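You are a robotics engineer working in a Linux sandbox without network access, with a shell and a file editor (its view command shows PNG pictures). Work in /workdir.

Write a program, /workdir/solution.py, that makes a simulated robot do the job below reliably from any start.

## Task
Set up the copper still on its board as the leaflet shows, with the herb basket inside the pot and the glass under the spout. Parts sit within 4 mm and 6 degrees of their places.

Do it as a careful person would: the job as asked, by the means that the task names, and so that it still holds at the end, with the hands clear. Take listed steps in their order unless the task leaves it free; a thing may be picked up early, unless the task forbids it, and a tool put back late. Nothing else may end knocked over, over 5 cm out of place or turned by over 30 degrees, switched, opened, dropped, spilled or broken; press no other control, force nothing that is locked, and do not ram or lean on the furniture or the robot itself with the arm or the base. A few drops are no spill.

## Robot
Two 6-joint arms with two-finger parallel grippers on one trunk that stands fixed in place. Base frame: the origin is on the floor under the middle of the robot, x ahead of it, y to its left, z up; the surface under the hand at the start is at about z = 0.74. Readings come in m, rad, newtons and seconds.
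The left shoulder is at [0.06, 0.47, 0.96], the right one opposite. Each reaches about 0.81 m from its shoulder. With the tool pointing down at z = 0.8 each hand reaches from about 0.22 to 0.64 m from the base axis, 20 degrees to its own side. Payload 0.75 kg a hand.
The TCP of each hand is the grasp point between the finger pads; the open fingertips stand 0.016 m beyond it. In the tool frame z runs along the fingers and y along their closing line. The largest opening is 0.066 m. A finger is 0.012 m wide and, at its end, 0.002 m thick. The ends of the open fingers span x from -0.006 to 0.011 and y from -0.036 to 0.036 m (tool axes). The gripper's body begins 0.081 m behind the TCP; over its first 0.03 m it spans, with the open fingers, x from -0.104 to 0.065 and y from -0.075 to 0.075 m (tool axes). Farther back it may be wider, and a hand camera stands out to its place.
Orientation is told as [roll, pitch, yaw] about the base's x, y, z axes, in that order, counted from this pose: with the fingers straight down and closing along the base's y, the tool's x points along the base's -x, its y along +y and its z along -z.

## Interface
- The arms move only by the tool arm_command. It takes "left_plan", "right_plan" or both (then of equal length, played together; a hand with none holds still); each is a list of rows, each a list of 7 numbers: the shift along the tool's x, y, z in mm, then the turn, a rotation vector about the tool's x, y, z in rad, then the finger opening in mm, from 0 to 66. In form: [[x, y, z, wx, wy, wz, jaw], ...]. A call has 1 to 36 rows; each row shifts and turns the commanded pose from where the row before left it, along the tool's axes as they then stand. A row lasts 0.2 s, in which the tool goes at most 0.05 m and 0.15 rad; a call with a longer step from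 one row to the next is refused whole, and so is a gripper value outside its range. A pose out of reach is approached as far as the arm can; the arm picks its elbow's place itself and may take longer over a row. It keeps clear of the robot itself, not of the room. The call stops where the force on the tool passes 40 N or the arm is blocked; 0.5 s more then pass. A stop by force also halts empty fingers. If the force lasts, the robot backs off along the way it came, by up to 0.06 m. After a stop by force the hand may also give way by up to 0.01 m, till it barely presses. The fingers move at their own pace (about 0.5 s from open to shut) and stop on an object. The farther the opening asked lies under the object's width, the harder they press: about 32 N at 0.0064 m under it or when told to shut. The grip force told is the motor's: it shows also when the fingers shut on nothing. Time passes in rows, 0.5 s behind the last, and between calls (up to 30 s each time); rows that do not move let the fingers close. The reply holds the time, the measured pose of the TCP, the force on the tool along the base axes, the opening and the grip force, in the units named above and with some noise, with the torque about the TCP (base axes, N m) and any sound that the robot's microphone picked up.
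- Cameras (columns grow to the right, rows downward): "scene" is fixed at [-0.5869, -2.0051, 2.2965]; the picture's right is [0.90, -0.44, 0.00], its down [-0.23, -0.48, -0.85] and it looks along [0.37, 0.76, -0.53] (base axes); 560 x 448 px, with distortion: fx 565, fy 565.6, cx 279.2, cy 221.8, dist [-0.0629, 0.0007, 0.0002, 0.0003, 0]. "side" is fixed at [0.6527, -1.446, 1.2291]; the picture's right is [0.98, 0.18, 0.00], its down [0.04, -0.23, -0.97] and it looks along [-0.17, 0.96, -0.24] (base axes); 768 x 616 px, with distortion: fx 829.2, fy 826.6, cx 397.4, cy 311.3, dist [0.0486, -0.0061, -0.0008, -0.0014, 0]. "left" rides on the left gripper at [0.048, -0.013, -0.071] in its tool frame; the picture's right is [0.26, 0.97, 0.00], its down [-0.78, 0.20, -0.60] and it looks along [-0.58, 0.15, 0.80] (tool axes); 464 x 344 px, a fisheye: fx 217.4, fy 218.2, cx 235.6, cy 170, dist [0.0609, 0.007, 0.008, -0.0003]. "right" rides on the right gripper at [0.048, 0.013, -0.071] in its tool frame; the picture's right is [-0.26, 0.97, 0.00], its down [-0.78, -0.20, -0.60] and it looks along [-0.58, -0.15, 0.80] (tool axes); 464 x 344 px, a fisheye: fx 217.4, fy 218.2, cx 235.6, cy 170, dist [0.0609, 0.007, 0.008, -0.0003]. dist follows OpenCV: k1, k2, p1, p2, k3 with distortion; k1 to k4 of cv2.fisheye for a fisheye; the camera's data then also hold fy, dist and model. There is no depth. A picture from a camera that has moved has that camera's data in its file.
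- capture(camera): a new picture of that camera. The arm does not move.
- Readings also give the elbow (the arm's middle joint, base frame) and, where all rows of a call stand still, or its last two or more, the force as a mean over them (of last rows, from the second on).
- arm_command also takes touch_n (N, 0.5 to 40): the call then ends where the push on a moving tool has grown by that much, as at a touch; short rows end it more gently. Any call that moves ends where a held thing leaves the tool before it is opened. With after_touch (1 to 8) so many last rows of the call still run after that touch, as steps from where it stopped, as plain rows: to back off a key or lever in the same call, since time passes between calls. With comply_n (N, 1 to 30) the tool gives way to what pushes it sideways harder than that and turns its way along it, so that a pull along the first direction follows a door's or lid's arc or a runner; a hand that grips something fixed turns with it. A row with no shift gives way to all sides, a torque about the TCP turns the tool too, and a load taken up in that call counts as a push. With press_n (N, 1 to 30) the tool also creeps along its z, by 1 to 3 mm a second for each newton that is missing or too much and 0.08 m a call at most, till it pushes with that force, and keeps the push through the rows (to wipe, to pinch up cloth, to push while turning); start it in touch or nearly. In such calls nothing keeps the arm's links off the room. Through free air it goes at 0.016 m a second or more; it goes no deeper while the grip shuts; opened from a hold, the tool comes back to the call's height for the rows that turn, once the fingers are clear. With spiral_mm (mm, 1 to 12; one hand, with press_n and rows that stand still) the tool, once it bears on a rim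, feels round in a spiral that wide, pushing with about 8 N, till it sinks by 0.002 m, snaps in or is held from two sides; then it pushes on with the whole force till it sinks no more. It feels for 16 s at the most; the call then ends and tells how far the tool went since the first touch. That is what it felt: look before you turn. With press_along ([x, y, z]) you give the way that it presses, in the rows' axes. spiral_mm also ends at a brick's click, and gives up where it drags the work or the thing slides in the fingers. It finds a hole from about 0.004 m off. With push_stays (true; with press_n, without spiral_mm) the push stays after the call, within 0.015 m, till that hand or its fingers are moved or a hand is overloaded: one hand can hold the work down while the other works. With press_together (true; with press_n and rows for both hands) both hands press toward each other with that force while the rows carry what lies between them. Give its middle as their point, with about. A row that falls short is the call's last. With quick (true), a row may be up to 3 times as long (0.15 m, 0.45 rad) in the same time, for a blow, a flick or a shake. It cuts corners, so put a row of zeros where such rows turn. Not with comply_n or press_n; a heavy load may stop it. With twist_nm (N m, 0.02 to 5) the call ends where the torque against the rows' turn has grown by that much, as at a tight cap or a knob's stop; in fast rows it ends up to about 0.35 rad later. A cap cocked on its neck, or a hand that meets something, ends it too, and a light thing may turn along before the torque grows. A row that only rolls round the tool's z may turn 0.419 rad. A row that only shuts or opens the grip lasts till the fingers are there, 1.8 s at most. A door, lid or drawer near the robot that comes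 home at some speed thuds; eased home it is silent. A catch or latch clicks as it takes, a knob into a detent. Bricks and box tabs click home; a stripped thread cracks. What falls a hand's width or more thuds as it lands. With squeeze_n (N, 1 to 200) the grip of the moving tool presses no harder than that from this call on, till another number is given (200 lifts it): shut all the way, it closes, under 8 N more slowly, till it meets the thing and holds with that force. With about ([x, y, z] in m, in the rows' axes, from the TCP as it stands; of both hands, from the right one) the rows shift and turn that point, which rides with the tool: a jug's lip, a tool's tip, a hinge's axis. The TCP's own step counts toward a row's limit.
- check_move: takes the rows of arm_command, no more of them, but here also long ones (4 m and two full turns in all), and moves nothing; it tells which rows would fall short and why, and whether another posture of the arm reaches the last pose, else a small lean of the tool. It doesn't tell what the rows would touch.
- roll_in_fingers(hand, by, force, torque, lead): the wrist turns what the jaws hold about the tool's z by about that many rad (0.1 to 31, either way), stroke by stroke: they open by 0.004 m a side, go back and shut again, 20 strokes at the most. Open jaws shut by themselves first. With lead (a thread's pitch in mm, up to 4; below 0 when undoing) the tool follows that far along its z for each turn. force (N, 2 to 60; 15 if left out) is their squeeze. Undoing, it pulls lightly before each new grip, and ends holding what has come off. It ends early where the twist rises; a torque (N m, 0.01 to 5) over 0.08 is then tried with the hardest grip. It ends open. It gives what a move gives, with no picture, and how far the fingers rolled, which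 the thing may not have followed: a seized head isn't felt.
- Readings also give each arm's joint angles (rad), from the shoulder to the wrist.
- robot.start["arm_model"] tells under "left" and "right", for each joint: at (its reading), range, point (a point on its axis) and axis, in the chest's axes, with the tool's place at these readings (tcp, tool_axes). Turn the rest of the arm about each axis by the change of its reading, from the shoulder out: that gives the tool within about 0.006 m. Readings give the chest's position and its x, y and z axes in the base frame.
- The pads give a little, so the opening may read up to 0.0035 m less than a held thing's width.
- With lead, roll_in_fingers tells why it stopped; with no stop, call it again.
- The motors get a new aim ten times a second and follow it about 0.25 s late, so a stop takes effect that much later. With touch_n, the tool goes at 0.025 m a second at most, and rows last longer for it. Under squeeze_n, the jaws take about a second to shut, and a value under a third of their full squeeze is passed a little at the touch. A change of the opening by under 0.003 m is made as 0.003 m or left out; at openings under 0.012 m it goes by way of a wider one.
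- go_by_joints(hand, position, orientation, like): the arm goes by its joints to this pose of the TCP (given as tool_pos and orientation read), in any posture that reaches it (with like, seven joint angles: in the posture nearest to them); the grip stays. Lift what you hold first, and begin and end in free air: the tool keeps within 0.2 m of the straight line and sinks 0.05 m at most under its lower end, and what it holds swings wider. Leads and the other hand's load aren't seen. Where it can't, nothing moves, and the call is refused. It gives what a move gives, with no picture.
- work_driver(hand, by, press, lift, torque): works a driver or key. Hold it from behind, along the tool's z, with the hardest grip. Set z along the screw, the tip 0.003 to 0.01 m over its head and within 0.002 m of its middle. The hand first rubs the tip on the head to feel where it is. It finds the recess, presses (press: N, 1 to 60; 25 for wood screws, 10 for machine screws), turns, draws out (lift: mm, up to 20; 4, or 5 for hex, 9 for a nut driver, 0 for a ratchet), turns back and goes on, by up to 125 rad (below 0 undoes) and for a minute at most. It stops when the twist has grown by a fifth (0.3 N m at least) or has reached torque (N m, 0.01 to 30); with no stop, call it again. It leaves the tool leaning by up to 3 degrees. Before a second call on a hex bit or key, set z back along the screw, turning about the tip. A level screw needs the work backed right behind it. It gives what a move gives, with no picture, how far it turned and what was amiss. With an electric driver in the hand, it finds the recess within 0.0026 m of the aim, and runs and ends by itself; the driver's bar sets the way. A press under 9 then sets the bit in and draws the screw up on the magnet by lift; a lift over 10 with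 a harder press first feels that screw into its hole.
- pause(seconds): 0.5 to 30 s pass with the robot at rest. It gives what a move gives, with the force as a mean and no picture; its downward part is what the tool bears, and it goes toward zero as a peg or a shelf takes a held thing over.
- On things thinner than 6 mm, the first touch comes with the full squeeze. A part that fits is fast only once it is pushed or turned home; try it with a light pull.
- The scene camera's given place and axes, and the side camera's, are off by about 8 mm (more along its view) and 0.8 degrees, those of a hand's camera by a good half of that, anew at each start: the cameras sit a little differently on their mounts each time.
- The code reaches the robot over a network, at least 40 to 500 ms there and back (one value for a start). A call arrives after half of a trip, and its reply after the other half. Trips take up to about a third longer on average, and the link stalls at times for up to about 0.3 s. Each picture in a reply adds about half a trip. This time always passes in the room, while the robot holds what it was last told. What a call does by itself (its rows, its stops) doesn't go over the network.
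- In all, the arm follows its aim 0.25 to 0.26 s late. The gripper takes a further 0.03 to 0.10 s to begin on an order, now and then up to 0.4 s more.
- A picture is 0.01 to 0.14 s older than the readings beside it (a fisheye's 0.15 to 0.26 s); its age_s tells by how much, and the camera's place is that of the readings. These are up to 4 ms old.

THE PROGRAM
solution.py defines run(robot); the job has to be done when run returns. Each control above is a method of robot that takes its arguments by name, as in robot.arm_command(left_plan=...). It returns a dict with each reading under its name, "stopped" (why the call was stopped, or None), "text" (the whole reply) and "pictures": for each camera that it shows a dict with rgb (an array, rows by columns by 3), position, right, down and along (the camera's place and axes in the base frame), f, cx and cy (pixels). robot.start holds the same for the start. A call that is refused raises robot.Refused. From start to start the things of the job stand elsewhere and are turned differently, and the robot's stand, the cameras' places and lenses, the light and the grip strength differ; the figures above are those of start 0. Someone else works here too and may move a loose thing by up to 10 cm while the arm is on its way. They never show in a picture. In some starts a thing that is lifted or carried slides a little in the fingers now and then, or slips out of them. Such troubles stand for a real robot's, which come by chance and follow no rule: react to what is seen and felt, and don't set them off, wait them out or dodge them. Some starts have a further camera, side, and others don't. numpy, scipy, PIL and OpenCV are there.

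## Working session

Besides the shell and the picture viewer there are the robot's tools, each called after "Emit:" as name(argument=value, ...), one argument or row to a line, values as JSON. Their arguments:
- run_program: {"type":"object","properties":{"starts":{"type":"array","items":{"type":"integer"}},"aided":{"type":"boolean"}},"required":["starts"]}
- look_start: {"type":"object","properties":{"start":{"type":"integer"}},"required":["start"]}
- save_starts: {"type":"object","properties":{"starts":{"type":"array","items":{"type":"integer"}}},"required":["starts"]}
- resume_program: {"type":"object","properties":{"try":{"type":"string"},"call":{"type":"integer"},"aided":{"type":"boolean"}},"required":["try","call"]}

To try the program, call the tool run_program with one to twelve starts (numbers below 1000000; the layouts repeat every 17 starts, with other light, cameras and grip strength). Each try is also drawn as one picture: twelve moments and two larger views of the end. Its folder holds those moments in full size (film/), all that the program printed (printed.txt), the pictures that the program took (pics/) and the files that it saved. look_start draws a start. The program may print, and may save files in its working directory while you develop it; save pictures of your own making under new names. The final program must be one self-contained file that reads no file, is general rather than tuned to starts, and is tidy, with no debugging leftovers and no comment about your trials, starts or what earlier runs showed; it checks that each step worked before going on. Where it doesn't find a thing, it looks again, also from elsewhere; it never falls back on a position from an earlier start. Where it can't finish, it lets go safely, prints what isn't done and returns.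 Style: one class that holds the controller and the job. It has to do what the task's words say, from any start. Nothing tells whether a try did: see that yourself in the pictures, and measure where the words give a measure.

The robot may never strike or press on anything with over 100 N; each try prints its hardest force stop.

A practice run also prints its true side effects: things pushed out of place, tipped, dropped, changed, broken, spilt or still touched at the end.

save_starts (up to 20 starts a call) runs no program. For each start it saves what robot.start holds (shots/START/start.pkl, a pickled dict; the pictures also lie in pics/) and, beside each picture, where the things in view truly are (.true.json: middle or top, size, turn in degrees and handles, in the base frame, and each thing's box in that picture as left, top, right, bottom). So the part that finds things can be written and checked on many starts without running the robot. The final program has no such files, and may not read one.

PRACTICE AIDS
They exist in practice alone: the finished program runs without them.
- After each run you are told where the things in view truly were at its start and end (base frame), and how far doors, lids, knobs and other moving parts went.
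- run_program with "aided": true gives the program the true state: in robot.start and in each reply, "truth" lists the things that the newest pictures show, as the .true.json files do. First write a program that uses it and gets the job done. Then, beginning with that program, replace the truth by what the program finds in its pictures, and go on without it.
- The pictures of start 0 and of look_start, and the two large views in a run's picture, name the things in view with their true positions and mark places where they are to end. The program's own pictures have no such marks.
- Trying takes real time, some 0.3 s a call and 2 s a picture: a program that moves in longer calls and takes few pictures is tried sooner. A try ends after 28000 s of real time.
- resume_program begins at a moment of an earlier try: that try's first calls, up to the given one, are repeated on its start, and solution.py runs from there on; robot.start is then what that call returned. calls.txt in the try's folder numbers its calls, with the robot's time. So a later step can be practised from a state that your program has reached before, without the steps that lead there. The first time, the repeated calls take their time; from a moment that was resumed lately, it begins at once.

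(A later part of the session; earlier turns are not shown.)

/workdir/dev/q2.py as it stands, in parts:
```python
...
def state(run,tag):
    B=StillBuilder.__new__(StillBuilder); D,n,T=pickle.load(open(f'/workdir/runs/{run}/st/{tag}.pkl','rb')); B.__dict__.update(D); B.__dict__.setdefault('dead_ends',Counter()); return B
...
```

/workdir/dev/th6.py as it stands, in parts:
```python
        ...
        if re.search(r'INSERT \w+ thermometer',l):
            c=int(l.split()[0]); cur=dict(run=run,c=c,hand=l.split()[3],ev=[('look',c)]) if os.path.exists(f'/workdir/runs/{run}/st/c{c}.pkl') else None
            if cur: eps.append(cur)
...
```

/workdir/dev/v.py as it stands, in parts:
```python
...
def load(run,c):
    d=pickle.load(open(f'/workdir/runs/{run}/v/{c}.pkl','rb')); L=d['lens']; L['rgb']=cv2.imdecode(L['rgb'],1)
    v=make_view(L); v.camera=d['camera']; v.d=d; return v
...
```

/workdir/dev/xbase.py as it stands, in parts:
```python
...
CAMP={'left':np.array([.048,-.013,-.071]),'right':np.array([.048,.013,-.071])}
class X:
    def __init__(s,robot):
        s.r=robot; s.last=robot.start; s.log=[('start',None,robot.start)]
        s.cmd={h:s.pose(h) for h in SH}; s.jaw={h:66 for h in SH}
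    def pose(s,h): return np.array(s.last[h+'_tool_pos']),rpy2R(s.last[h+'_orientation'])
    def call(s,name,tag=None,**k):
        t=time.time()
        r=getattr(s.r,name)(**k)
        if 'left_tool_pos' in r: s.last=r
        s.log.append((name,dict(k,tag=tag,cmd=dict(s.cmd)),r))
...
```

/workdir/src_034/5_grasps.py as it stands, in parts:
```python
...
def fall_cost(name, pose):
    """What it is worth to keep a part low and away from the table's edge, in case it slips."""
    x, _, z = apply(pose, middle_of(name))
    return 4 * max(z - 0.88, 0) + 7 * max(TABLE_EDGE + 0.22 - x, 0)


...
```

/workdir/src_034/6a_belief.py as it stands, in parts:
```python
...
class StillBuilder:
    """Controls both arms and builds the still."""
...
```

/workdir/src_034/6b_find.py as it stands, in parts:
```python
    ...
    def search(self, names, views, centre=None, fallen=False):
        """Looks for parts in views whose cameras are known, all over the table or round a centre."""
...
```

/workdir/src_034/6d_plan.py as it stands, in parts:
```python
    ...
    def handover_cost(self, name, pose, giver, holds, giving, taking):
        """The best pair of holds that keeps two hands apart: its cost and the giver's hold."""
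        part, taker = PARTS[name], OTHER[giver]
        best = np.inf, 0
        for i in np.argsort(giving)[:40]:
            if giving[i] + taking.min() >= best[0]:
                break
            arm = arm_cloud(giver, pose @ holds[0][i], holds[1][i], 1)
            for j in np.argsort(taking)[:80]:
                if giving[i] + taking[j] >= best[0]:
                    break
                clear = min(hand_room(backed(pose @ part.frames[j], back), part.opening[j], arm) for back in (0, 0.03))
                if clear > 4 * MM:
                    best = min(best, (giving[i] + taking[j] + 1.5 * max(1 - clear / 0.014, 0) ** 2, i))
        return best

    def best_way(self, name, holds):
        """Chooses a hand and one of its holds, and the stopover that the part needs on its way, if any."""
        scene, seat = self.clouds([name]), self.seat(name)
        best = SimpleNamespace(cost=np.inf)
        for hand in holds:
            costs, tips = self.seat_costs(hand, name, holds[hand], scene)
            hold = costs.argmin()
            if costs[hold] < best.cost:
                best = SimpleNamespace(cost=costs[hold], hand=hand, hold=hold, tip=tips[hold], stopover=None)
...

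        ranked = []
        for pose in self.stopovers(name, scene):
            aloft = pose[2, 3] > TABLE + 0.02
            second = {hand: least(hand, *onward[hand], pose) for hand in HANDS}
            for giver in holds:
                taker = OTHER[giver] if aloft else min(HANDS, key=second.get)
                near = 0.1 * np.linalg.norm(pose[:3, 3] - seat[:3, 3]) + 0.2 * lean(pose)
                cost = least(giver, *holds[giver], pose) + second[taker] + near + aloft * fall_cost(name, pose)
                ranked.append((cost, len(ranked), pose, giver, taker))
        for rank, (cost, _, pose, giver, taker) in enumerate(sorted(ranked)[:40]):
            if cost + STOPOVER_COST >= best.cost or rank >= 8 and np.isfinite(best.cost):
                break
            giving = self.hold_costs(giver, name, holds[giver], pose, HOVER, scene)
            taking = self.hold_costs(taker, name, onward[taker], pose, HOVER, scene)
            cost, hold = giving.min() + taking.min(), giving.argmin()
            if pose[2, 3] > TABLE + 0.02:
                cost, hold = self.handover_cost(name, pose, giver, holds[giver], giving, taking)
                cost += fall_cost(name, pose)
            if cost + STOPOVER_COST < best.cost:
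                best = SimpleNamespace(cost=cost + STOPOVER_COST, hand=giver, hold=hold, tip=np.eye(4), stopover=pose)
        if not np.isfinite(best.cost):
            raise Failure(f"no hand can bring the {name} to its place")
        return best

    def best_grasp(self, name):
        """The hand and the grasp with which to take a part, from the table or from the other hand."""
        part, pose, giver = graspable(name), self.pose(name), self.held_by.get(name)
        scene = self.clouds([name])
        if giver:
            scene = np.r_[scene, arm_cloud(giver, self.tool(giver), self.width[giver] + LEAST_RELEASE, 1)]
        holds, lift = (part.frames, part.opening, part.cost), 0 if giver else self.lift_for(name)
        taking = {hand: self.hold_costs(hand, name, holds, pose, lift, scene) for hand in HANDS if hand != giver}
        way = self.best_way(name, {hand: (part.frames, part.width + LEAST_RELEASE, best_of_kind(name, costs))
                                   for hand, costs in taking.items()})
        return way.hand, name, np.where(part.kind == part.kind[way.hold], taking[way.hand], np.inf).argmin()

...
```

View /workdir/dev/a.png

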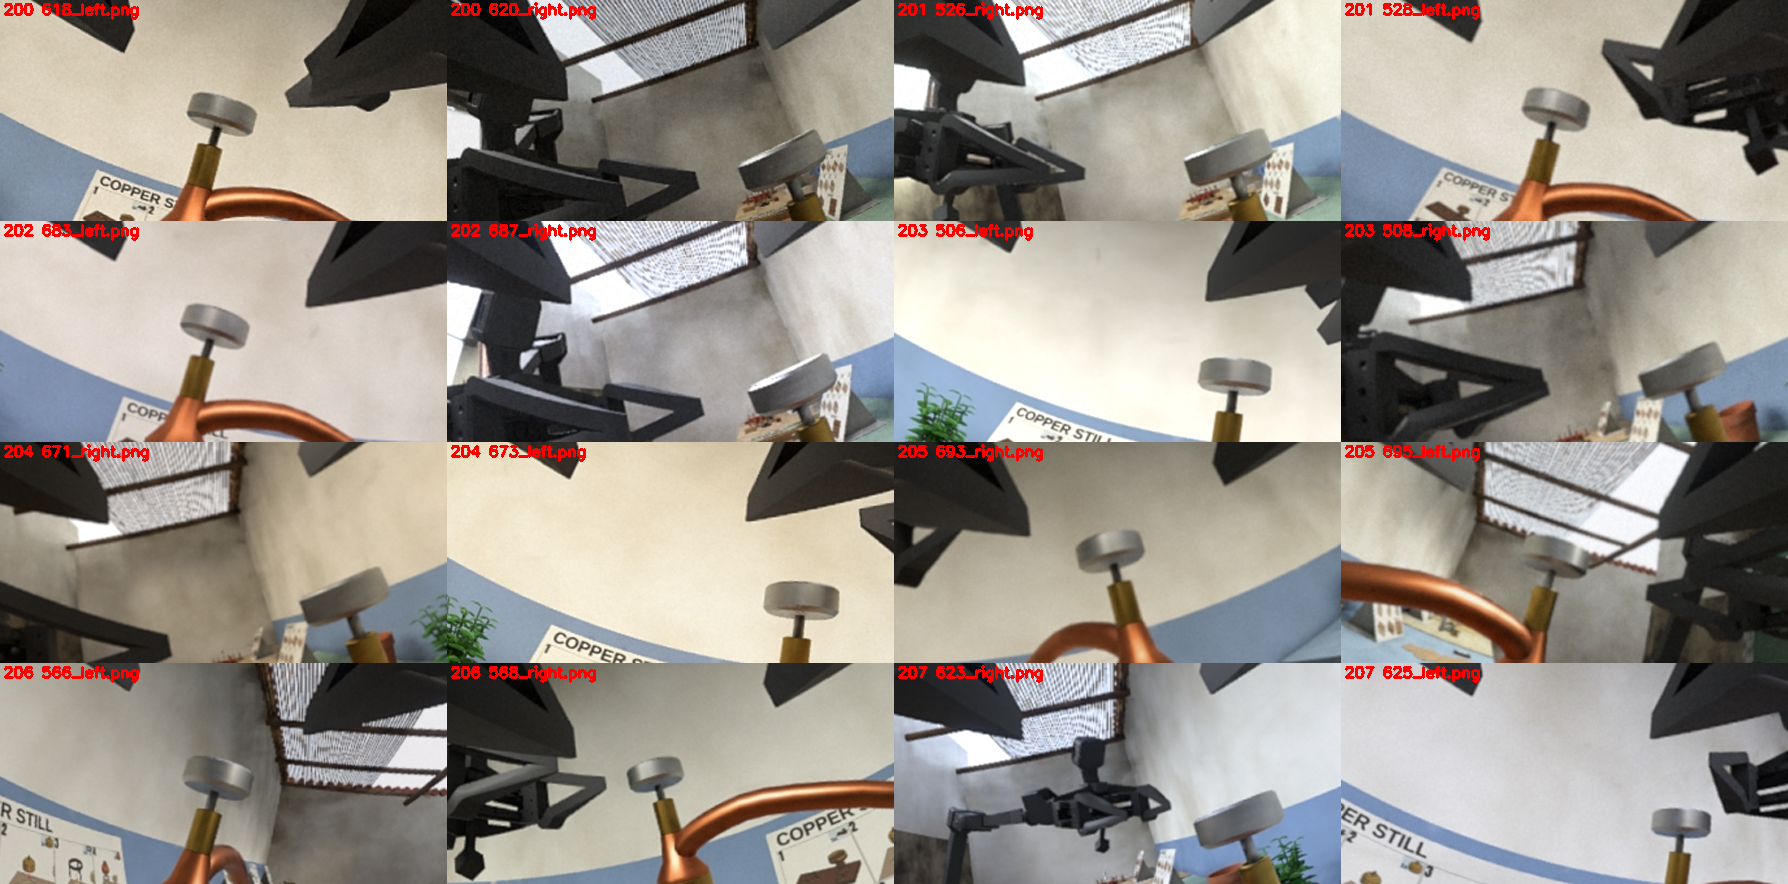

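Emit:
run_program(
  starts=[208,209,210,211,212,213,214,215],
)

```text
start 208: the program ran to its end; ended at 730 s after 301 calls; force stops 0; side effects: hs trivet on the floor; picture: runs/035_start208/film.png
truly, at the start (base frame, m): still board middle [0.506, -0.005, 0.798], turned 164.0 degrees; spirit burner middle [0.582, 0.182, 0.761], turned 67.0 degrees; still trivet middle [0.539, 0.523, 0.773], turned 113.0 degrees; copper still pot middle [0.418, 0.26, 0.792], turned 13.0 degrees; herb basket middle [0.691, 0.379, 0.772], turned 70.0 degrees; onion shaped still head middle [0.584, 0.295, 0.791], turned -76.0 degrees; little green glass middle [0.29, -0.106, 0.767], turned -141.0 degrees; worm cooler middle [0.466, -0.344, 0.788], turned -91.0 degrees; swan neck pipe middle [0.621, -0.288, 0.82], turned -89.0 degrees; dial thermometer middle [0.499, -0.251, 0.761], turned 179.0 degrees; thermometer holder middle [0.465, -0.185, 0.753], turned -90.0 degrees
truly, at the end (base frame, m): still board middle [0.506, -0.004, 0.798], turned 164.0 degrees; spirit burner middle [0.576, -0.042, 0.779], turned -8.0 degrees; still trivet middle [0.572, 0.328, 0.037], turned -143.0 degrees; copper still pot middle [0.418, 0.26, 0.792], turned 13.0 degrees; herb basket middle [0.691, 0.379, 0.772], turned 70.0 degrees; onion shaped still head middle [0.584, 0.295, 0.791], turned -76.0 degrees; little green glass middle [0.29, -0.106, 0.767], turned -141.0 degrees; worm cooler middle [0.466, -0.344, 0.788], turned -91.0 degrees; swan neck pipe middle [0.621, -0.288, 0.82], turned -89.0 degrees; dial thermometer middle [0.499, -0.251, 0.761], turned 179.0 degrees
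Trouble with the burner: the left arm was stopped: stopped in row 11 (left hand): the held thing left the tool; the commanded pose is now the measured one
Trouble with the trivet: the right arm was stopped: stopped in row 5 (right hand): the held thing left the tool; the commanded pose is now the measured one
Giving up: the trivet or its seat is not to be seen within reach
Not in place: trivet, pot, basket, head, glass, cooler, pipe, thermometer

start 209: the program ran to its end; ended at 977 s after 515 calls; force stops 1, the hardest at 40 N; side effects: none; picture: runs/035_start209/film.png
truly, at the start (base frame, m): still board middle [0.546, 0.04, 0.798], turned 176.0 degrees; spirit burner middle [0.332, 0.143, 0.761], turned -32.0 degrees; still trivet middle [0.307, 0.375, 0.773], turned 33.0 degrees; copper still pot middle [0.545, 0.291, 0.792], turned -71.0 degrees; herb basket middle [0.699, 0.274, 0.772], turned -147.0 degrees; onion shaped still head middle [0.647, 0.506, 0.791], turned 121.0 degrees; little green glass middle [0.349, -0.112, 0.767], turned -49.0 degrees; worm cooler middle [0.402, -0.396, 0.788], turned -2.0 degrees; swan neck pipe middle [0.595, -0.296, 0.82], turned -66.0 degrees; dial thermometer middle [0.482, -0.321, 0.761], turned 4.0 degrees; thermometer holder middle [0.465, -0.185, 0.753], turned -90.0 degrees; short divider middle [0.4, 0.973, 0.771], turned -90.0 degrees; short divider middle [0.4, 1.01, 0.771], turned -90.0 degrees; pipe rest middle [0.597, -0.299, 0.791], turned -66.0 degrees; mould peg middle [0.545, 0.973, 0.782], turned -90.0 degrees; short divider middle [0.4, 1.047, 0.771], turned -90.0 degrees
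truly, at the end (base frame, m): still board middle [0.546, 0.04, 0.798], turned 176.0 degrees; spirit burner middle [0.623, 0.016, 0.779], turned 19.0 degrees; still trivet middle [0.623, 0.015, 0.791], turned 176.0 degrees; copper still pot middle [0.623, 0.015, 0.868], turned -53.0 degrees; herb basket middle [0.623, 0.015, 0.914], turned -178.0 degrees; onion shaped still head middle [0.624, 0.015, 0.959], turned 124.0 degrees; little green glass middle [0.468, 0.102, 0.785], turned -42.0 degrees; worm cooler middle [0.464, 0.046, 0.888], turned 178.0 degrees; swan neck pipe middle [0.548, 0.02, 0.988], turned 175.0 degrees; dial thermometer middle [0.624, 0.014, 1.057], turned 15.0 degrees
Trouble with the trivet: the left arm was stopped: stopped in row 4 (left hand): the force on the tool passed its limit at 40 N (the readings are from after the stop); the commanded pose is now the measured one
The still is set up.

start 210: the program ran to its end; ended at 951 s after 470 calls; force stops 0; side effects: none; picture: runs/035_start210/film.png
truly, at the start (base frame, m): still board middle [0.487, -0.122, 0.798], turned -86.0 degrees; spirit burner middle [0.561, 0.362, 0.761], turned 150.0 degrees; still trivet middle [0.354, 0.275, 0.773], turned 8.0 degrees; copper still pot middle [0.533, 0.155, 0.792], turned -4.0 degrees; herb basket middle [0.313, 0.073, 0.772], turned 103.0 degrees; onion shaped still head middle [0.698, 0.218, 0.791], turned 40.0 degrees; little green glass middle [0.415, 0.097, 0.767], turned 156.0 degrees; worm cooler middle [0.468, -0.506, 0.788], turned 167.0 degrees; swan neck pipe middle [0.607, -0.425, 0.82], turned -97.0 degrees; dial thermometer middle [0.385, -0.354, 0.761], turned 55.0 degrees; thermometer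 holder middle [0.465, -0.335, 0.753], turned -90.0 degrees; pipe rest middle [0.607, -0.43, 0.791], turned -97.0 degrees
truly, at the end (base frame, m): still board middle [0.487, -0.122, 0.798], turned -86.0 degrees; spirit burner middle [0.498, -0.043, 0.779], turned 94.0 degrees; still trivet middle [0.5, -0.043, 0.791], turned -85.0 degrees; copper still pot middle [0.501, -0.043, 0.868], turned 34.0 degrees; herb basket middle [0.501, -0.044, 0.914], turned 47.0 degrees; onion shaped still head middle [0.5, -0.044, 0.959], turned 55.0 degrees; little green glass middle [0.437, -0.207, 0.785], turned 81.0 degrees; worm cooler middle [0.493, -0.203, 0.888], turned -86.0 degrees; swan neck pipe middle [0.505, -0.119, 0.988], turned -86.0 degrees; dial thermometer middle [0.5, -0.043, 1.057], turned 145.0 degrees; thermometer holder middle [0.465, -0.335, 0.753], turned -90.0 degrees
The still is set up.

start 211: the program ran to its end; ended at 941 s after 517 calls; force stops 0; side effects: none; picture: runs/035_start211/film.png
truly, at the start (base frame, m): still board middle [0.551, 0.07, 0.798], turned 2.0 degrees; spirit burner middle [0.44, 0.241, 0.761], turned -7.0 degrees; still trivet middle [0.32, 0.135, 0.773], turned 6.0 degrees; copper still pot middle [0.594, 0.274, 0.792], turned 83.0 degrees; herb basket middle [0.471, 0.346, 0.772], turned -176.0 degrees; onion shaped still head middle [0.732, 0.405, 0.791], turned -30.0 degrees; little green glass middle [0.508, -0.265, 0.767], turned -163.0 degrees; worm cooler middle [0.342, -0.315, 0.788], turned 35.0 degrees; swan neck pipe middle [0.598, -0.173, 0.82], turned -98.0 degrees; dial thermometer middle [0.51, -0.387, 0.761], turned -133.0 degrees; thermometer holder middle [0.465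, -0.185, 0.753], turned -90.0 degrees; pipe rest middle [0.597, -0.177, 0.791], turned -98.0 degrees
truly, at the end (base frame, m): still board middle [0.551, 0.07, 0.798], turned 2.0 degrees; spirit burner middle [0.472, 0.085, 0.779], turned -54.0 degrees; still trivet middle [0.473, 0.085, 0.791], turned 2.0 degrees; copper still pot middle [0.473, 0.085, 0.868], turned 61.0 degrees; herb basket middle [0.474, 0.084, 0.914], turned 119.0 degrees; onion shaped still head middle [0.473, 0.085, 0.959], turned -21.0 degrees; little green glass middle [0.635, 0.018, 0.785], turned 162.0 degrees; worm cooler middle [0.632, 0.073, 0.888], turned -2.0 degrees; swan neck pipe middle [0.548, 0.088, 0.988], turned 2.0 degrees; dial thermometer middle [0.473, 0.086, 1.057], turned -135.0 degrees
The still is set up.

start 212: the program ran to its end; ended at 1135 s after 590 calls; force stops 0; side effects: none; picture: runs/035_start212/film.png
truly, at the start (base frame, m): still board middle [0.442, -0.005, 0.798], turned 177.0 degrees; spirit burner middle [0.393, 0.255, 0.761], turned -26.0 degrees; still trivet middle [0.318, 0.365, 0.773], turned -165.0 degrees; copper still pot middle [0.579, 0.311, 0.792], turned -1.0 degrees; herb basket middle [0.635, 0.195, 0.772], turned -70.0 degrees; onion shaped still head middle [0.61, 0.492, 0.791], turned 93.0 degrees; little green glass middle [0.318, -0.146, 0.767], turned -106.0 degrees; worm cooler middle [0.43, -0.37, 0.788], turned -110.0 degrees; swan neck pipe middle [0.588, -0.234, 0.82], turned -74.0 degrees; dial thermometer middle [0.388, -0.218, 0.761], turned 173.0 degrees; thermometer holder middle [0.465, -0.185, 0.753], turned -90.0 degrees; pipe rest middle [0.589, -0.238, 0.791], turned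 -74.0 degrees
truly, at the end (base frame, m): still board middle [0.44, -0.009, 0.798], turned 178.0 degrees; spirit burner middle [0.517, -0.03, 0.779], turned -161.0 degrees; still trivet middle [0.517, -0.031, 0.791], turned -62.0 degrees; copper still pot middle [0.517, -0.031, 0.868], turned -1.0 degrees; herb basket middle [0.516, -0.03, 0.914], turned -86.0 degrees; onion shaped still head middle [0.517, -0.031, 0.959], turned 76.0 degrees; little green glass middle [0.36, 0.049, 0.785], turned -85.0 degrees; worm cooler middle [0.357, -0.006, 0.888], turned 180.0 degrees; swan neck pipe middle [0.442, -0.027, 0.988], turned 177.0 degrees; dial thermometer middle [0.518, -0.031, 1.057], turned 162.0 degrees
Trouble with the glass: the glass does not go into its seat
Trouble with the thermometer: the thermometer is not where it was
The still is set up.

start 213: the program ran to its end; ended at 1141 s after 515 calls; force stops 0; side effects: none; picture: runs/035_start213/film.png
truly, at the start (base frame, m): still board middle [0.559, -0.046, 0.798], turned -113.0 degrees; spirit burner middle [0.368, -0.056, 0.761], turned 48.0 degrees; still trivet middle [0.316, 0.365, 0.773], turned 20.0 degrees; copper still pot middle [0.337, 0.214, 0.792], turned 78.0 degrees; herb basket middle [0.458, 0.394, 0.772], turned -63.0 degrees; onion shaped still head middle [0.576, 0.33, 0.791], turned -19.0 degrees; little green glass middle [0.361, -0.338, 0.767], turned -22.0 degrees; worm cooler middle [0.467, -0.49, 0.788], turned 11.0 degrees; swan neck pipe middle [0.6, -0.36, 0.82], turned -81.0 degrees; dial thermometer middle [0.32, -0.134, 0.761], turned -92.0 degrees; thermometer holder middle [0.465, -0.285, 0.753], turned -90.0 degrees
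truly, at the end (base frame, m): still board middle [0.559, -0.046, 0.798], turned -113.0 degrees; spirit burner middle [0.605, 0.019, 0.779], turned 111.0 degrees; still trivet middle [0.607, 0.02, 0.791], turned 127.0 degrees; copper still pot middle [0.608, 0.02, 0.868], turned 152.0 degrees; herb basket middle [0.608, 0.02, 0.914], turned 165.0 degrees; onion shaped still head middle [0.607, 0.02, 0.959], turned -112.0 degrees; little green glass middle [0.477, -0.101, 0.785], turned 135.0 degrees; worm cooler middle [0.529, -0.122, 0.888], turned -113.0 degrees; swan neck pipe middle [0.579, -0.05, 0.988], turned -113.0 degrees; dial thermometer middle [0.607, 0.02, 1.057], turned -79.0 degrees; thermometer holder middle [0.465, -0.285, 0.753], turned -90.0 degrees
Trouble with the pot: the left arm finds no free way
Trouble with the cooler: the cooler is not where it was
Trouble with the thermometer: the thermometer is not where it was
The still is set up.

start 214: the program ran to its end; ended at 1375 s after 563 calls; force stops 0; side effects: none; picture: runs/035_start214/film.png
truly, at the start (base frame, m): still board middle [0.454, -0.006, 0.798], turned 85.0 degrees; spirit burner middle [0.295, 0.16, 0.761], turned 70.0 degrees; still trivet middle [0.337, 0.321, 0.773], turned 123.0 degrees; copper still pot middle [0.515, 0.323, 0.792], turned -156.0 degrees; herb basket middle [0.422, 0.47, 0.772], turned 51.0 degrees; onion shaped still head middle [0.661, 0.133, 0.791], turned -153.0 degrees; little green glass middle [0.301, -0.063, 0.767], turned -118.0 degrees; worm cooler middle [0.371, -0.381, 0.788], turned 88.0 degrees; swan neck pipe middle [0.562, -0.354, 0.82], turned -98.0 degrees; dial thermometer middle [0.63, -0.023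, 0.761], turned 12.0 degrees; thermometer holder middle [0.465, -0.235, 0.753], turned -90.0 degrees
truly, at the end (base frame, m): still board middle [0.454, -0.006, 0.798], turned 85.0 degrees; spirit burner middle [0.43, -0.083, 0.779], turned 174.0 degrees; still trivet middle [0.429, -0.083, 0.791], turned -35.0 degrees; copper still pot middle [0.43, -0.084, 0.868], turned 127.0 degrees; herb basket middle [0.429, -0.085, 0.914], turned -134.0 degrees; onion shaped still head middle [0.43, -0.084, 0.959], turned -179.0 degrees; little green glass middle [0.516, 0.071, 0.785], turned -22.0 degrees; worm cooler middle [0.461, 0.075, 0.888], turned 86.0 degrees; swan neck pipe middle [0.436, -0.008, 0.988], turned 86.0 degrees; dial thermometer middle [0.43, -0.083, 1.057], turned -143.0 degrees; thermometer holder middle [0.465, -0.235, 0.753], turned -90.0 degrees; pipe rest middle [0.561, -0.359, 0.791], turned -97.0 degrees
Trouble with the thermometer: the thermometer is not where it was
The still is set up.

start 215: the program ran to its end; ended at 914 s after 427 calls; force stops 0; side effects: none; picture: runs/035_start215/film.png
truly, at the start (base frame, m): still board middle [0.426, -0.076, 0.798], turned 2.0 degrees; spirit burner middle [0.36, 0.083, 0.761], turned 1.0 degrees; still trivet middle [0.325, 0.24, 0.773], turned -90.0 degrees; copper still pot middle [0.523, 0.109, 0.792], turned 95.0 degrees; herb basket middle [0.383, 0.411, 0.772], turned 58.0 degrees; onion shaped still head middle [0.611, 0.323, 0.791], turned 167.0 degrees; little green glass middle [0.661, -0.285, 0.767], turned -116.0 degrees; worm cooler middle [0.461, -0.456, 0.788], turned 88.0 degrees; swan neck pipe middle [0.58, -0.351, 0.82], turned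 -90.0 degrees; dial thermometer middle [0.653, -0.179, 0.761], turned -85.0 degrees
truly, at the end (base frame, m): still board middle [0.426, -0.076, 0.798], turned 2.0 degrees; spirit burner middle [0.348, -0.061, 0.779], turned -57.0 degrees; still trivet middle [0.348, -0.062, 0.791], turned 2.0 degrees; copper still pot middle [0.348, -0.062, 0.868], turned 71.0 degrees; herb basket middle [0.349, -0.063, 0.914], turned -101.0 degrees; onion shaped still head middle [0.349, -0.063, 0.959], turned 91.0 degrees; little green glass middle [0.51, -0.128, 0.785], turned -68.0 degrees; worm cooler middle [0.508, -0.072, 0.888], turned 1.0 degrees; swan neck pipe middle [0.424, -0.058, 0.988], turned 3.0 degrees; dial thermometer middle [0.348, -0.061, 1.057], turned -116.0 degrees; thermometer holder middle [0.465, -0.285, 0.753], turned -90.0 degrees
The still is set up.
```

View /workdir/runs/035_start208/film.png

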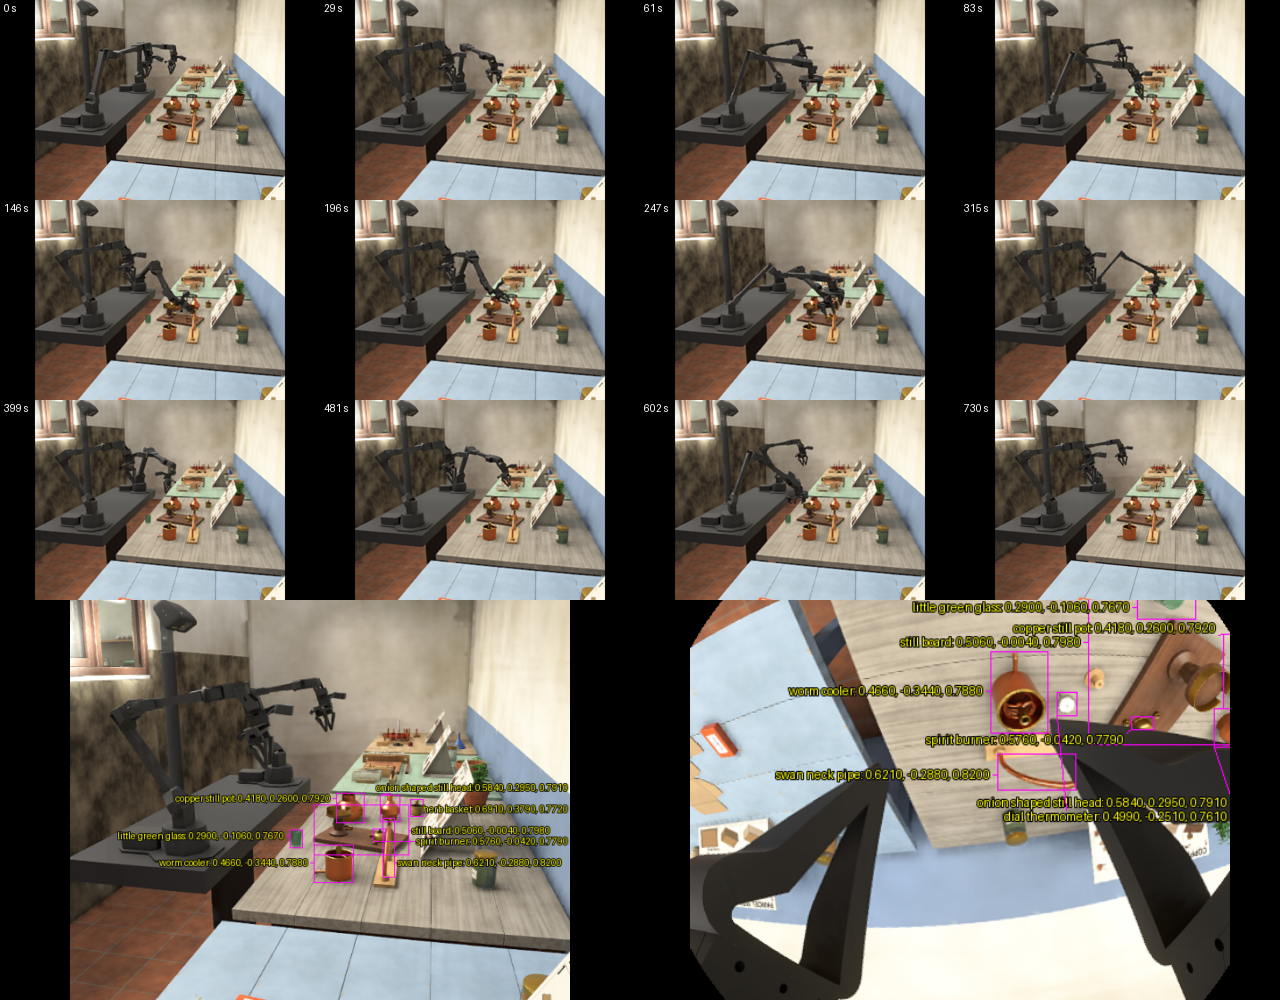

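```bash
cd /workdir; sed -n 95,215p runs/035_start208/calls.txt | cut -c1-110 | awk '{printf "%s | ", $0} NR%5==0{print ""}'; ls runs/035_start208/film; ls runs/035_start208/pics | grep png | tr '\n' ' '
```

```text
95 240.3 s capture | 96 241.8 s arm_command | 97 242.2 s capture | 98 242.6 s capture | 99 244.6 s arm_command | 
100 244.7 s capture | 101 245.0 s capture | 102 246.9 s arm_command | 103 247.0 s capture | 104 254.4 s arm_command | 
105 254.6 s capture | 106 256.2 s arm_command | 107 256.4 s capture | 108 256.8 s capture | 109 258.4 s arm_command | 
110 258.6 s capture | 111 258.9 s capture | 112 261.0 s arm_command | 113 261.2 s capture | 114 261.5 s capture | 
115 263.3 s arm_command | 116 263.5 s capture | 117 270.7 s arm_command | 118 270.9 s capture | 119 272.5 s arm_command | 
120 272.8 s capture | 121 273.1 s capture | 122 274.7 s arm_command | 123 276.2 s arm_command | 124 276.3 s capture | 
125 276.6 s capture | 126 278.6 s arm_command | 127 278.7 s capture | 128 279.1 s capture | 129 280.6 s arm_command | 
130 280.8 s capture | 131 283.2 s arm_command | 132 283.4 s capture | 133 283.8 s capture | 134 298.4 s arm_command | 
135 305.1 s arm_command | 136 305.3 s capture | 137 307.5 s arm_command | 138 307.7 s capture | 139 309.6 s arm_command | 
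140 309.8 s capture | 141 311.7 s arm_command | 142 313.3 s arm_command | 143 313.5 s capture | 144 315.0 s arm_command | 
145 316.8 s arm_command | 146 317.0 s capture | 147 327.0 s arm_command | 148 330.4 s arm_command | 149 330.5 s capture | 
150 332.1 s arm_command | 151 333.6 s arm_command | 152 335.2 s arm_command | 153 336.6 s arm_command | 154 336.8 s capture | 
155 338.3 s arm_command | 156 339.6 s arm_command | 157 339.8 s capture | 158 342.2 s arm_command | 159 342.4 s capture | 
160 348.5 s arm_command | 161 355.5 s arm_command | 162 355.6 s capture | 163 357.6 s arm_command | 164 357.8 s capture | 
165 359.7 s arm_command | 166 359.9 s capture | 167 361.8 s arm_command | 168 363.3 s arm_command | 169 364.7 s arm_command | 
170 364.9 s capture | 171 366.5 s arm_command | 172 367.9 s arm_command | 173 369.4 s arm_command | 174 371.1 s arm_command | 
175 371.2 s capture | 176 373.8 s arm_command | 177 374.6 s go_by_joints | 178 375.5 s go_by_joints | 179 376.7 s arm_command | 
180 378.0 s arm_command | 181 379.5 s arm_command | 182 382.0 s arm_command | 183 388.9 s arm_command | 184 393.4 s arm_command | 
185 393.6 s capture | 186 399.1 s arm_command | 187 399.2 s capture | 188 407.3 s arm_command | 189 412.2 s arm_command | 
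190 412.3 s capture | 191 420.6 s arm_command | 192 421.0 s capture | 193 426.6 s arm_command | 194 432.6 s arm_command | 
195 432.7 s capture | 196 441.0 s arm_command | 197 442.3 s arm_command | 198 442.4 s capture | 199 453.3 s arm_command | 
200 458.3 s arm_command | 201 458.5 s capture | 202 461.7 s arm_command | 203 461.9 s capture | 204 464.9 s arm_command | 
205 465.1 s capture | 206 468.4 s arm_command | 207 468.6 s capture | 208 473.2 s arm_command | 209 473.4 s capture | 
210 477.0 s arm_command | 211 477.1 s capture | 212 481.1 s arm_command | 213 481.3 s capture | 214 484.9 s arm_command | 
215 485.0 s capture | 00_0s.png
01_29s.png
02_61s.png
03_83s.png
04_146s.png
05_196s.png
06_247s.png
07_315s.png
08_399s.png
09_481s.png
10_602s.png
11_730s.png
000_left.png 000_right.png 000_scene.png 000_side.png 007_left.png 010_left.png 013_left.png 015_left.png 018_left.png 020_left.png 023_left.png 025_left.png 028_left.png 030_left.png 034_right.png 037_right.png 040_right.png 042_right.png 045_right.png 047_right.png 050_right.png 052_right.png 055_right.png 057_right.png 062_left.png 064_left.png 067_left.png 071_left.png 083_left.png 086_left.png 088_left.png 091_left.png 093_left.png 096_left.png 099_left.png 103_left.png 107_left.png 109_right.png 115_left.png 117_right.png 119_left.png 120_right.png 122_left.png 123_right.png 126_left.png 128_right.png 130_left.png 131_right.png 133_left.png 134_right.png 137_left.png 138_right.png 140_left.png 142_right.png 144_left.png 145_right.png 149_left.png 150_right.png 152_left.png 153_right.png 155_left.png 157_left.png 158_right.png 162_left.png 164_left.png 166_left.png 169_left.png 173_left.png 176_left.png 182_left.png 185_left.png 187_left.png 191_right.png 193_right.png 195_right.png 199_right.png 204_right.png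 215_left.png 218_left.png 221_left.png 224_left.png 227_right.png 230_right.png 234_left.png 236_left.png 238_left.png 240_left.png 242_left.png 244_left.png 247_left.png 249_left.png 251_left.png 253_left.png 256_right.png 259_right.png 261_right.png 263_right.png 265_right.png 267_right.png 269_right.png 271_right.png 274_right.png 276_right.png 279_left.png 282_left.png 285_left.png 287_left.png 291_right.png 294_right.png 297_left.png 299_left.png 302_left.png 304_left.png 306_left.png 308_left.png 310_left.png 312_left.png 314_left.png 316_left.png 320_right.png 322_right.png 324_right.png 326_right.png 328_right.png 330_right.png 332_right.png 334_right.png 337_right.png 339_right.png 
```

```bash
cd /workdir/dev; python - <<'E'
import cv2,numpy as np,json
fs='176_left 182_left 187_left 191_right 195_right 199_right 204_right 215_left 218_left'.split(); T=[]
for f in fs:
    p='/workdir/runs/035_start208/pics/'+f; j=json.load(open(p+'.json')); print(f,np.round(j['position'],3),np.round(j['along'],2))
    T.append(cv2.putText(cv2.imread(p+'.png')[::-1,::-1].copy(),f,(3,14),0,.5,(0,0,255),2))
cv2.imwrite('a.png',np.vstack([np.hstack(T[i:i+3]) for i in (0,3,6)]))
E
```

```text
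176_left [0.265 0.139 0.896] [ 0.61 -0.02 -0.79]
182_left [0.262 0.142 0.883] [ 0.62 -0.04 -0.78]
187_left [0.263 0.141 0.93 ] [ 0.63 -0.03 -0.78]
191_right [ 0.348 -0.04   0.936] [-0.49  0.81 -0.32]
195_right [ 0.321 -0.012  0.856] [-0.49  0.81 -0.31]
199_right [ 0.311 -0.002  0.835] [-0.49  0.81 -0.31]
204_right [ 0.31  -0.001  0.854] [-0.49  0.82 -0.3 ]
215_left [0.25  0.233 0.978] [ 0.35 -0.7  -0.62]
218_left [0.427 0.154 0.98 ] [-0.68 -0.34 -0.65]
```

View /workdir/dev/a.png

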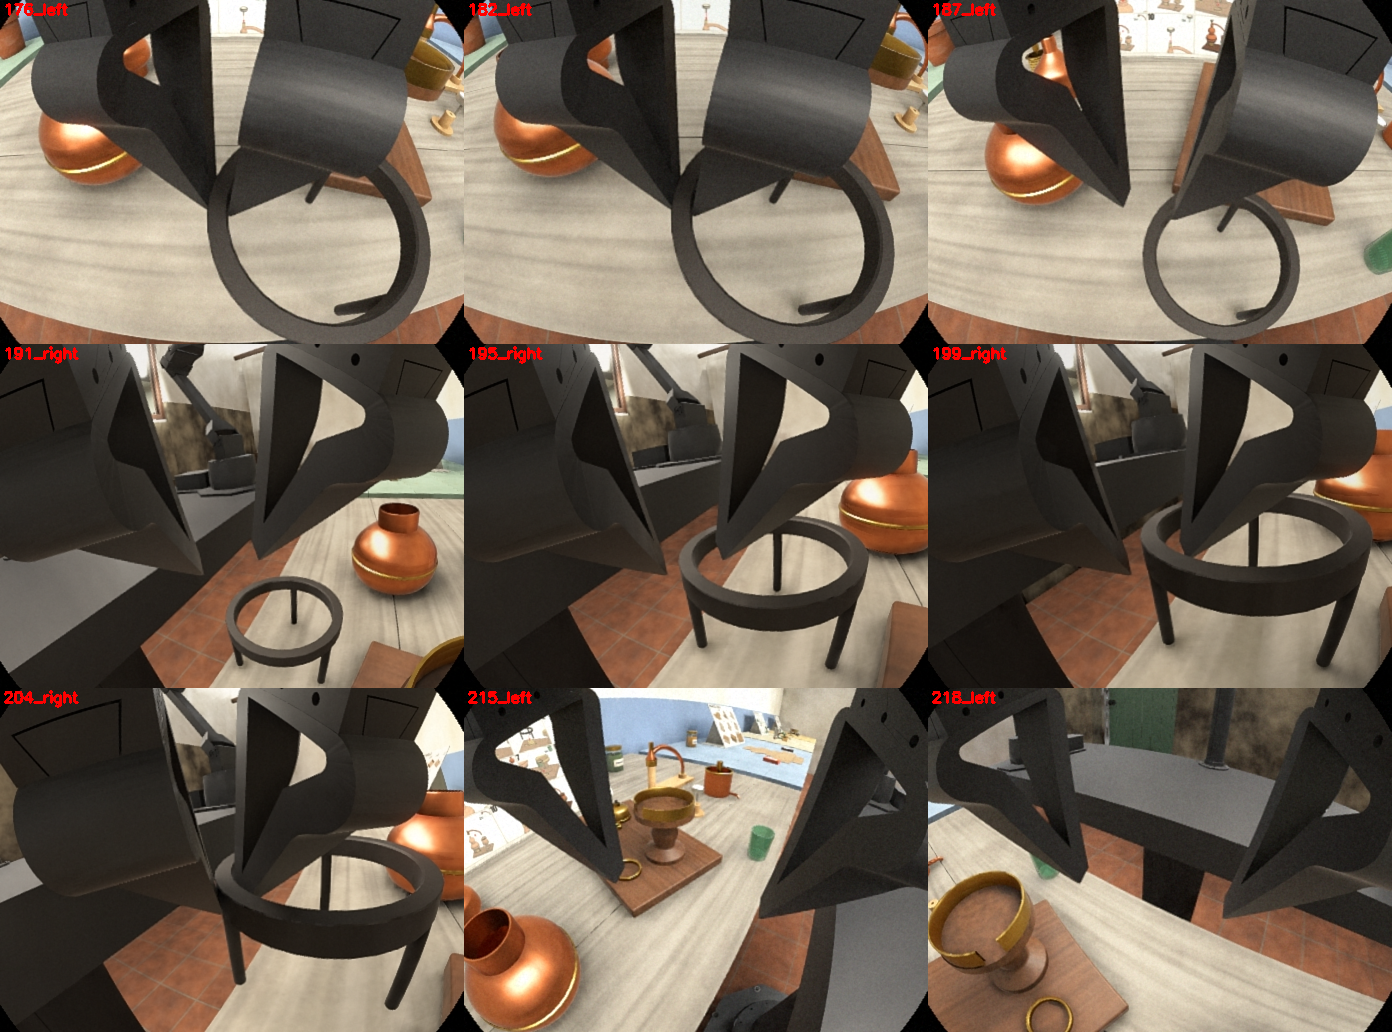

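```bash
cd /workdir/dev; export OMP_NUM_THREADS=1 OPENBLAS_NUM_THREADS=1; cat q2.py | head -20; cat > so1.py <<'E'
import glob,re,os,pickle
out=[]
for f in sorted(glob.glob('/workdir/runs/02[4-9]_*/log.txt')+glob.glob('/workdir/runs/03*/log.txt')):
    run=f.split('/')[-2]; L=open(f).read().split('\n'); P=[(i,l) for i,l in enumerate(L) if ' PICK ' in l]
    for i,l in enumerate(L):
        if 'SET_DOWN' in l and 'PUT_AWAY' not in L[i-1]:
            a=[p for j,p in P if j<i][-1]; b=[p for j,p in P if j>i][:1]
            fr=lambda s:re.search(r'from \((.*?)\)',s).group(1)
            print(run,int(run.split('start')[1])%17,a.split()[0],l.split()[0],a.split()[3:5],fr(a),'->',b and (b[0].split()[3],fr(b[0])))
            out.append((run,a.split()[0],a.split()[4]))
pickle.dump(out,open('so.pkl','wb'))
E
python so1.py
```

```text
from lib import *
from v import load
def state(run,tag):
    B=StillBuilder.__new__(StillBuilder); D,n,T=pickle.load(open(f'/workdir/runs/{run}/st/{tag}.pkl','rb')); B.__dict__.update(D); B.__dict__.setdefault('dead_ends',Counter()); return B
def tl(T): return round(np.degrees(np.arccos(-T[2,2])))
if __name__=='__main__':
  for run,tag,call,n in (('024_start52','c174',169,'trivet'),('024_start49','c365',359,'head')):
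    B=state(run,tag); P=load(run,call).d['poses'][n]; B.believe(n,P,spread(1,1)); print(n,P[:3,3],'axis',P[:3,2])
    part=graspable(n); scene=B.clouds([n])
    for h in HANDS:
        r=part.cost+B.reach_costs(h,n,P@part.frames,HOVER); c=B.hold_costs(h,n,(part.frames,part.opening,part.cost),P,HOVER,scene)
        print(h,len(c),'self-free',np.isfinite(part.cost).sum(),'reach',np.isfinite(r).sum(),'room',np.isfinite(c).sum())
        for i in np.argsort(c)[:min(6,np.isfinite(c).sum())]: print('   ',c[i].round(1),'part tilt',tl(part.frames[i]),'world',tl(P@part.frames[i]),apply(P@part.frames[i],PAD))
        for i in np.argsort(r)[:min(4,np.isfinite(r).sum())]: print('  r',r[i].round(1),'part tilt',tl(part.frames[i]),'world',tl(P@part.frames[i]),apply(P@part.frames[i],PAD),round(room(h,P@part.frames[i],part.opening[i],scene)*1e3,1))
    try: print(B.best_grasp(n))
    except Failure as e: print(e)
024_start54 3 46 58 ['left', 'burner'] 45.9 34.7 74.0 -> ('right', '33.9 -1.9 73.9')
024_start54 3 104 116 ['left', 'trivet'] 47.2 21.9 74.0 -> ('right', '35.0 15.2 74.0')
024_start54 3 173 188 ['left', 'pot'] 57.6 2.4 74.0 -> ('right', '34.2 11.8 74.0')
024_start54 3 243 255 ['left', 'basket'] 31.5 22.8 74.0 -> ('right', '34.0 9.9 74.0')
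024_start54 3 294 307 ['left', 'basket'] 34.8 13.0 76.2 -> ('right', '37.9 -2.0 73.9')
024_start58 7 348 368 ['left', 'glass'] 33.0 0.0 100.1 -> ('right', '34.0 -4.0 73.9')
024_start58 7 431 442 ['right', 'cooler'] 32.4 -24.2 74.0 -> ('left', '34.0 -9.9 74.0')
024_start58 7 454 549 ['left', 'cooler'] 34.0 -9.9 74.0 -> ('left', '48.1 30.1 74.0')
025_start55 4 107 121 ['left', 'trivet'] 53.9 52.5 74.0 -> ('left', '47.4 29.4 82.2')
025_start55 4 249 263 ['left', 'pot'] 41.3 25.7 74.0 -> ('left', '39.3 19.7 74.0')
025_start55 4 277 289 ['left', 'pot'] 39.3 19.7 74.0 -> ('right', '30.0 12.0 74.0')
025_start56 5 123 277 ['left', 'trivet'] 30.7 38.0 74.0 -> []
025_start56 5 123 279 ['left', 'trivet'] 30.7 38.0 74.0 -> []
025_start56 5 123 281 ['left', 'trivet'] 30.7 38.0 74.0 -> []
025_start56 5 123 283 ['left', 'trivet'] 30.7 38.0 74.0 -> []
025_start56 5 123 285 ['left', 'trivet'] 30.7 38.0 74.0 -> []
025_start56 5 123 287 ['left', 'trivet'] 30.7 38.0 74.0 -> []
025_start56 5 123 289 ['left', 'trivet'] 30.7 38.0 74.0 -> []
025_start56 5 123 291 ['left', 'trivet'] 30.7 38.0 74.0 -> []
025_start56 5 123 293 ['left', 'trivet'] 30.7 38.0 74.0 -> []
025_start56 5 123 295 ['left', 'trivet'] 30.7 38.0 74.0 -> []
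025_start56 5 123 297 ['left', 'trivet'] 30.7 38.0 74.0 -> []
025_start56 5 123 299 ['left', 'trivet'] 30.7 38.0 74.0 -> []
025_start56 5 123 301 ['left', 'trivet'] 30.7 38.0 74.0 -> []
025_start56 5 123 303 ['left', 'trivet'] 30.7 38.0 74.0 -> []
025_start56 5 123 305 ['left', 'trivet'] 30.7 38.0 74.0 -> []
025_start56 5 123 307 ['left', 'trivet'] 30.7 38.0 74.0 -> []
025_start56 5 123 309 ['left', 'trivet'] 30.7 38.0 74.0 -> []
025_start56 5 123 311 ['left', 'trivet'] 30.7 38.0 74.0 -> []
025_start56 5 123 313 ['left', 'trivet'] 30.7 38.0 74.0 -> []
025_start56 5 123 315 ['left', 'trivet'] 30.7 38.0 74.0 -> []
025_start56 5 123 317 ['left', 'trivet'] 30.7 38.0 74.0 -> []
025_start56 5 123 319 ['left', 'trivet'] 30.7 38.0 74.0 -> []
025_start56 5 123 321 ['left', 'trivet'] 30.7 38.0 74.0 -> []
025_start56 5 123 323 ['left', 'trivet'] 30.7 38.0 74.0 -> []
025_start56 5 123 325 ['left', 'trivet'] 30.7 38.0 74.0 -> []
025_start75 7 429 445 ['right', 'cooler'] 33.9 -29.9 74.0 -> ('right', '29.3 -21.5 74.0')
025_start75 7 461 473 ['right', 'cooler'] 29.3 -21.5 74.0 -> ('left', '33.9 -9.9 74.0')
026_start72 4 145 159 ['left', 'trivet'] 53.5 52.6 74.0 -> ('right', '29.8 9.9 74.0')
026_start72 4 215 228 ['left', 'pot'] 41.4 26.1 74.0 -> ('right', '30.0 11.9 73.9')
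026_start73 5 46 79 ['left', 'burner'] 33.2 14.7 74.0 -> ('right', '30.0 6.0 74.0')
026_start73 5 156 168 ['left', 'trivet'] 30.7 37.9 74.0 -> ('right', '31.9 1.9 73.9')
026_start73 5 217 229 ['left', 'pot'] 54.7 29.4 74.0 -> ('right', '32.0 4.0 74.0')
026_start73 5 287 302 ['left', 'basket'] 70.3 27.7 74.0 -> ('right', '29.9 -5.9 73.8')
026_start73 5 368 382 ['left', 'head'] 65.0 51.0 74.0 -> ('right', '30.1 2.0 74.1')
026_start78 10 463 477 ['right', 'cooler'] 33.1 -37.5 73.9 -> ('right', '41.9 -37.9 74.0')
027_start105 3 46 57 ['left', 'burner'] 45.4 34.8 74.0 -> ('right', '34.0 -2.1 73.9')
027_start105 3 121 135 ['left', 'trivet'] 46.8 21.9 74.0 -> ('right', '34.0 12.0 74.0')
027_start105 3 187 209 ['left', 'pot'] 57.1 2.5 74.0 -> ('right', '34.0 11.9 74.0')
027_start105 3 292 304 ['left', 'basket'] 31.0 22.9 74.0 -> ('right', '36.1 7.9 73.9')
030_start106 4 86 100 ['left', 'trivet'] 54.1 52.6 74.0 -> ('right', '30.0 10.0 74.1')
030_start106 4 145 158 ['left', 'pot'] 41.6 26.1 74.0 -> ('right', '30.0 12.1 73.9')
030_start109 7 319 331 ['right', 'cooler'] 33.7 -30.0 74.0 -> ('left', '31.8 -7.9 74.0')
031_start122 3 46 58 ['left', 'burner'] 44.4 35.4 74.0 -> ('right', '32.1 -2.2 73.9')
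031_start122 3 161 178 ['left', 'trivet'] 45.7 22.4 74.0 -> ('right', '32.0 13.9 74.1')
031_start122 3 279 292 ['left', 'basket'] 30.0 23.2 74.0 -> ('right', '34.0 9.9 74.0')
031_start126 7 337 349 ['right', 'cooler'] 33.9 -30.0 74.0 -> ('left', '35.9 -9.9 73.9')
032_start139 3 46 59 ['left', 'burner'] 44.9 35.2 74.0 -> ('right', '34.3 0.0 73.9')
032_start139 3 106 121 ['left', 'trivet'] 46.4 22.5 74.0 -> ('right', '34.1 11.9 74.0')
032_start143 7 325 340 ['right', 'cooler'] 32.9 -36.6 74.0 -> ('left', '32.2 -7.9 74.0')
033_start139 3 46 58 ['left', 'burner'] 44.9 35.0 74.0 -> ('right', '34.1 -2.1 73.9')
033_start139 3 105 119 ['left', 'trivet'] 46.4 22.2 74.0 -> ('right', '34.2 12.1 74.0')
033_start160 7 324 337 ['right', 'cooler'] 33.8 -30.0 74.0 -> ('left', '32.0 -7.9 74.0')
```

```bash
cd /workdir/dev; export OMP_NUM_THREADS=1 OPENBLAS_NUM_THREADS=1; cat lib.py | head -12; cat > so2.py <<'E'
import lib
from q2 import *
import os,re
src=open('/workdir/src/6d_plan.py').read()
a=src.index('    def best_way'); b=src.index('    def best_grasp')
def variant(k):
    s=src[a:b].replace("aloft * fall_cost(name, pose)",f"(1 if aloft else {k}) * fall_cost(name, pose)").replace("cost, hold = giving.min() + taking.min(), giving.argmin()",f"cost, hold = giving.min() + taking.min() + {k} * fall_cost(name, pose), giving.argmin()").replace("        return best\n","        self.way=best\n        return best\n")
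    g={}; exec('class X:\n'+s,lib.__dict__,g); return g['X'].best_way
seen=set()
for run,c,n in pickle.load(open('so.pkl','rb')):
    if run<'026' or not os.path.exists(f'/workdir/runs/{run}/st/c{c}.pkl'): continue
    key=(int(run.split('start')[1])%17,n)
    if key in seen: continue
    seen.add(key); s=f'{run} {n}'
    for k in (0,1,2):
        StillBuilder.best_way=variant(k); B=state(run,'c'+c)
        try: B.best_grasp(n); w=B.way
        except Failure as e: s+=' | fail'; continue
        s+=f' | {w.hand[0]} '+('direct %.1f'%w.cost if w.stopover is None else '(%.2f %.2f %.2f) %.1f'%(*w.stopover[:3,3],w.cost-k*fall_cost(n,w.stopover)))
    print(s,flush=True)
E
timeout 560 python so2.py
```

```text
import glob,pickle,sys,time
sys.path.insert(0,'/workdir/dev')
_src=''.join(open(_f).read() for _f in sorted(glob.glob('/workdir/src/*.py'))); open('/workdir/dev/_all.py','w').write(_src)
exec(compile(_src,'/workdir/dev/_all.py','exec'))
from sheet import sheet
np.set_printoptions(precision=2,suppress=True,linewidth=190)
NS=SimpleNamespace
exec(open('/workdir/dev/truth.py').read())
def overlay(view,items,s=2,label='',mask=False,gamma=1):
    im=((view.image[...,::-1]/255)**gamma*255).astype(np.uint8)
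    if mask: im[view.usable==0,2]=np.maximum(im[view.usable==0,2],170)
    im=cv2.resize(im,None,fx=s,fy=s,interpolation=cv2.INTER_CUBIC)Traceback (most recent call last):
  File "/workdir/dev/so2.py", line 17, in <module>
    try: B.best_grasp(n); w=B.way
                            ^^^^^
AttributeError: 'StillBuilder' object has no attribute 'way'
```

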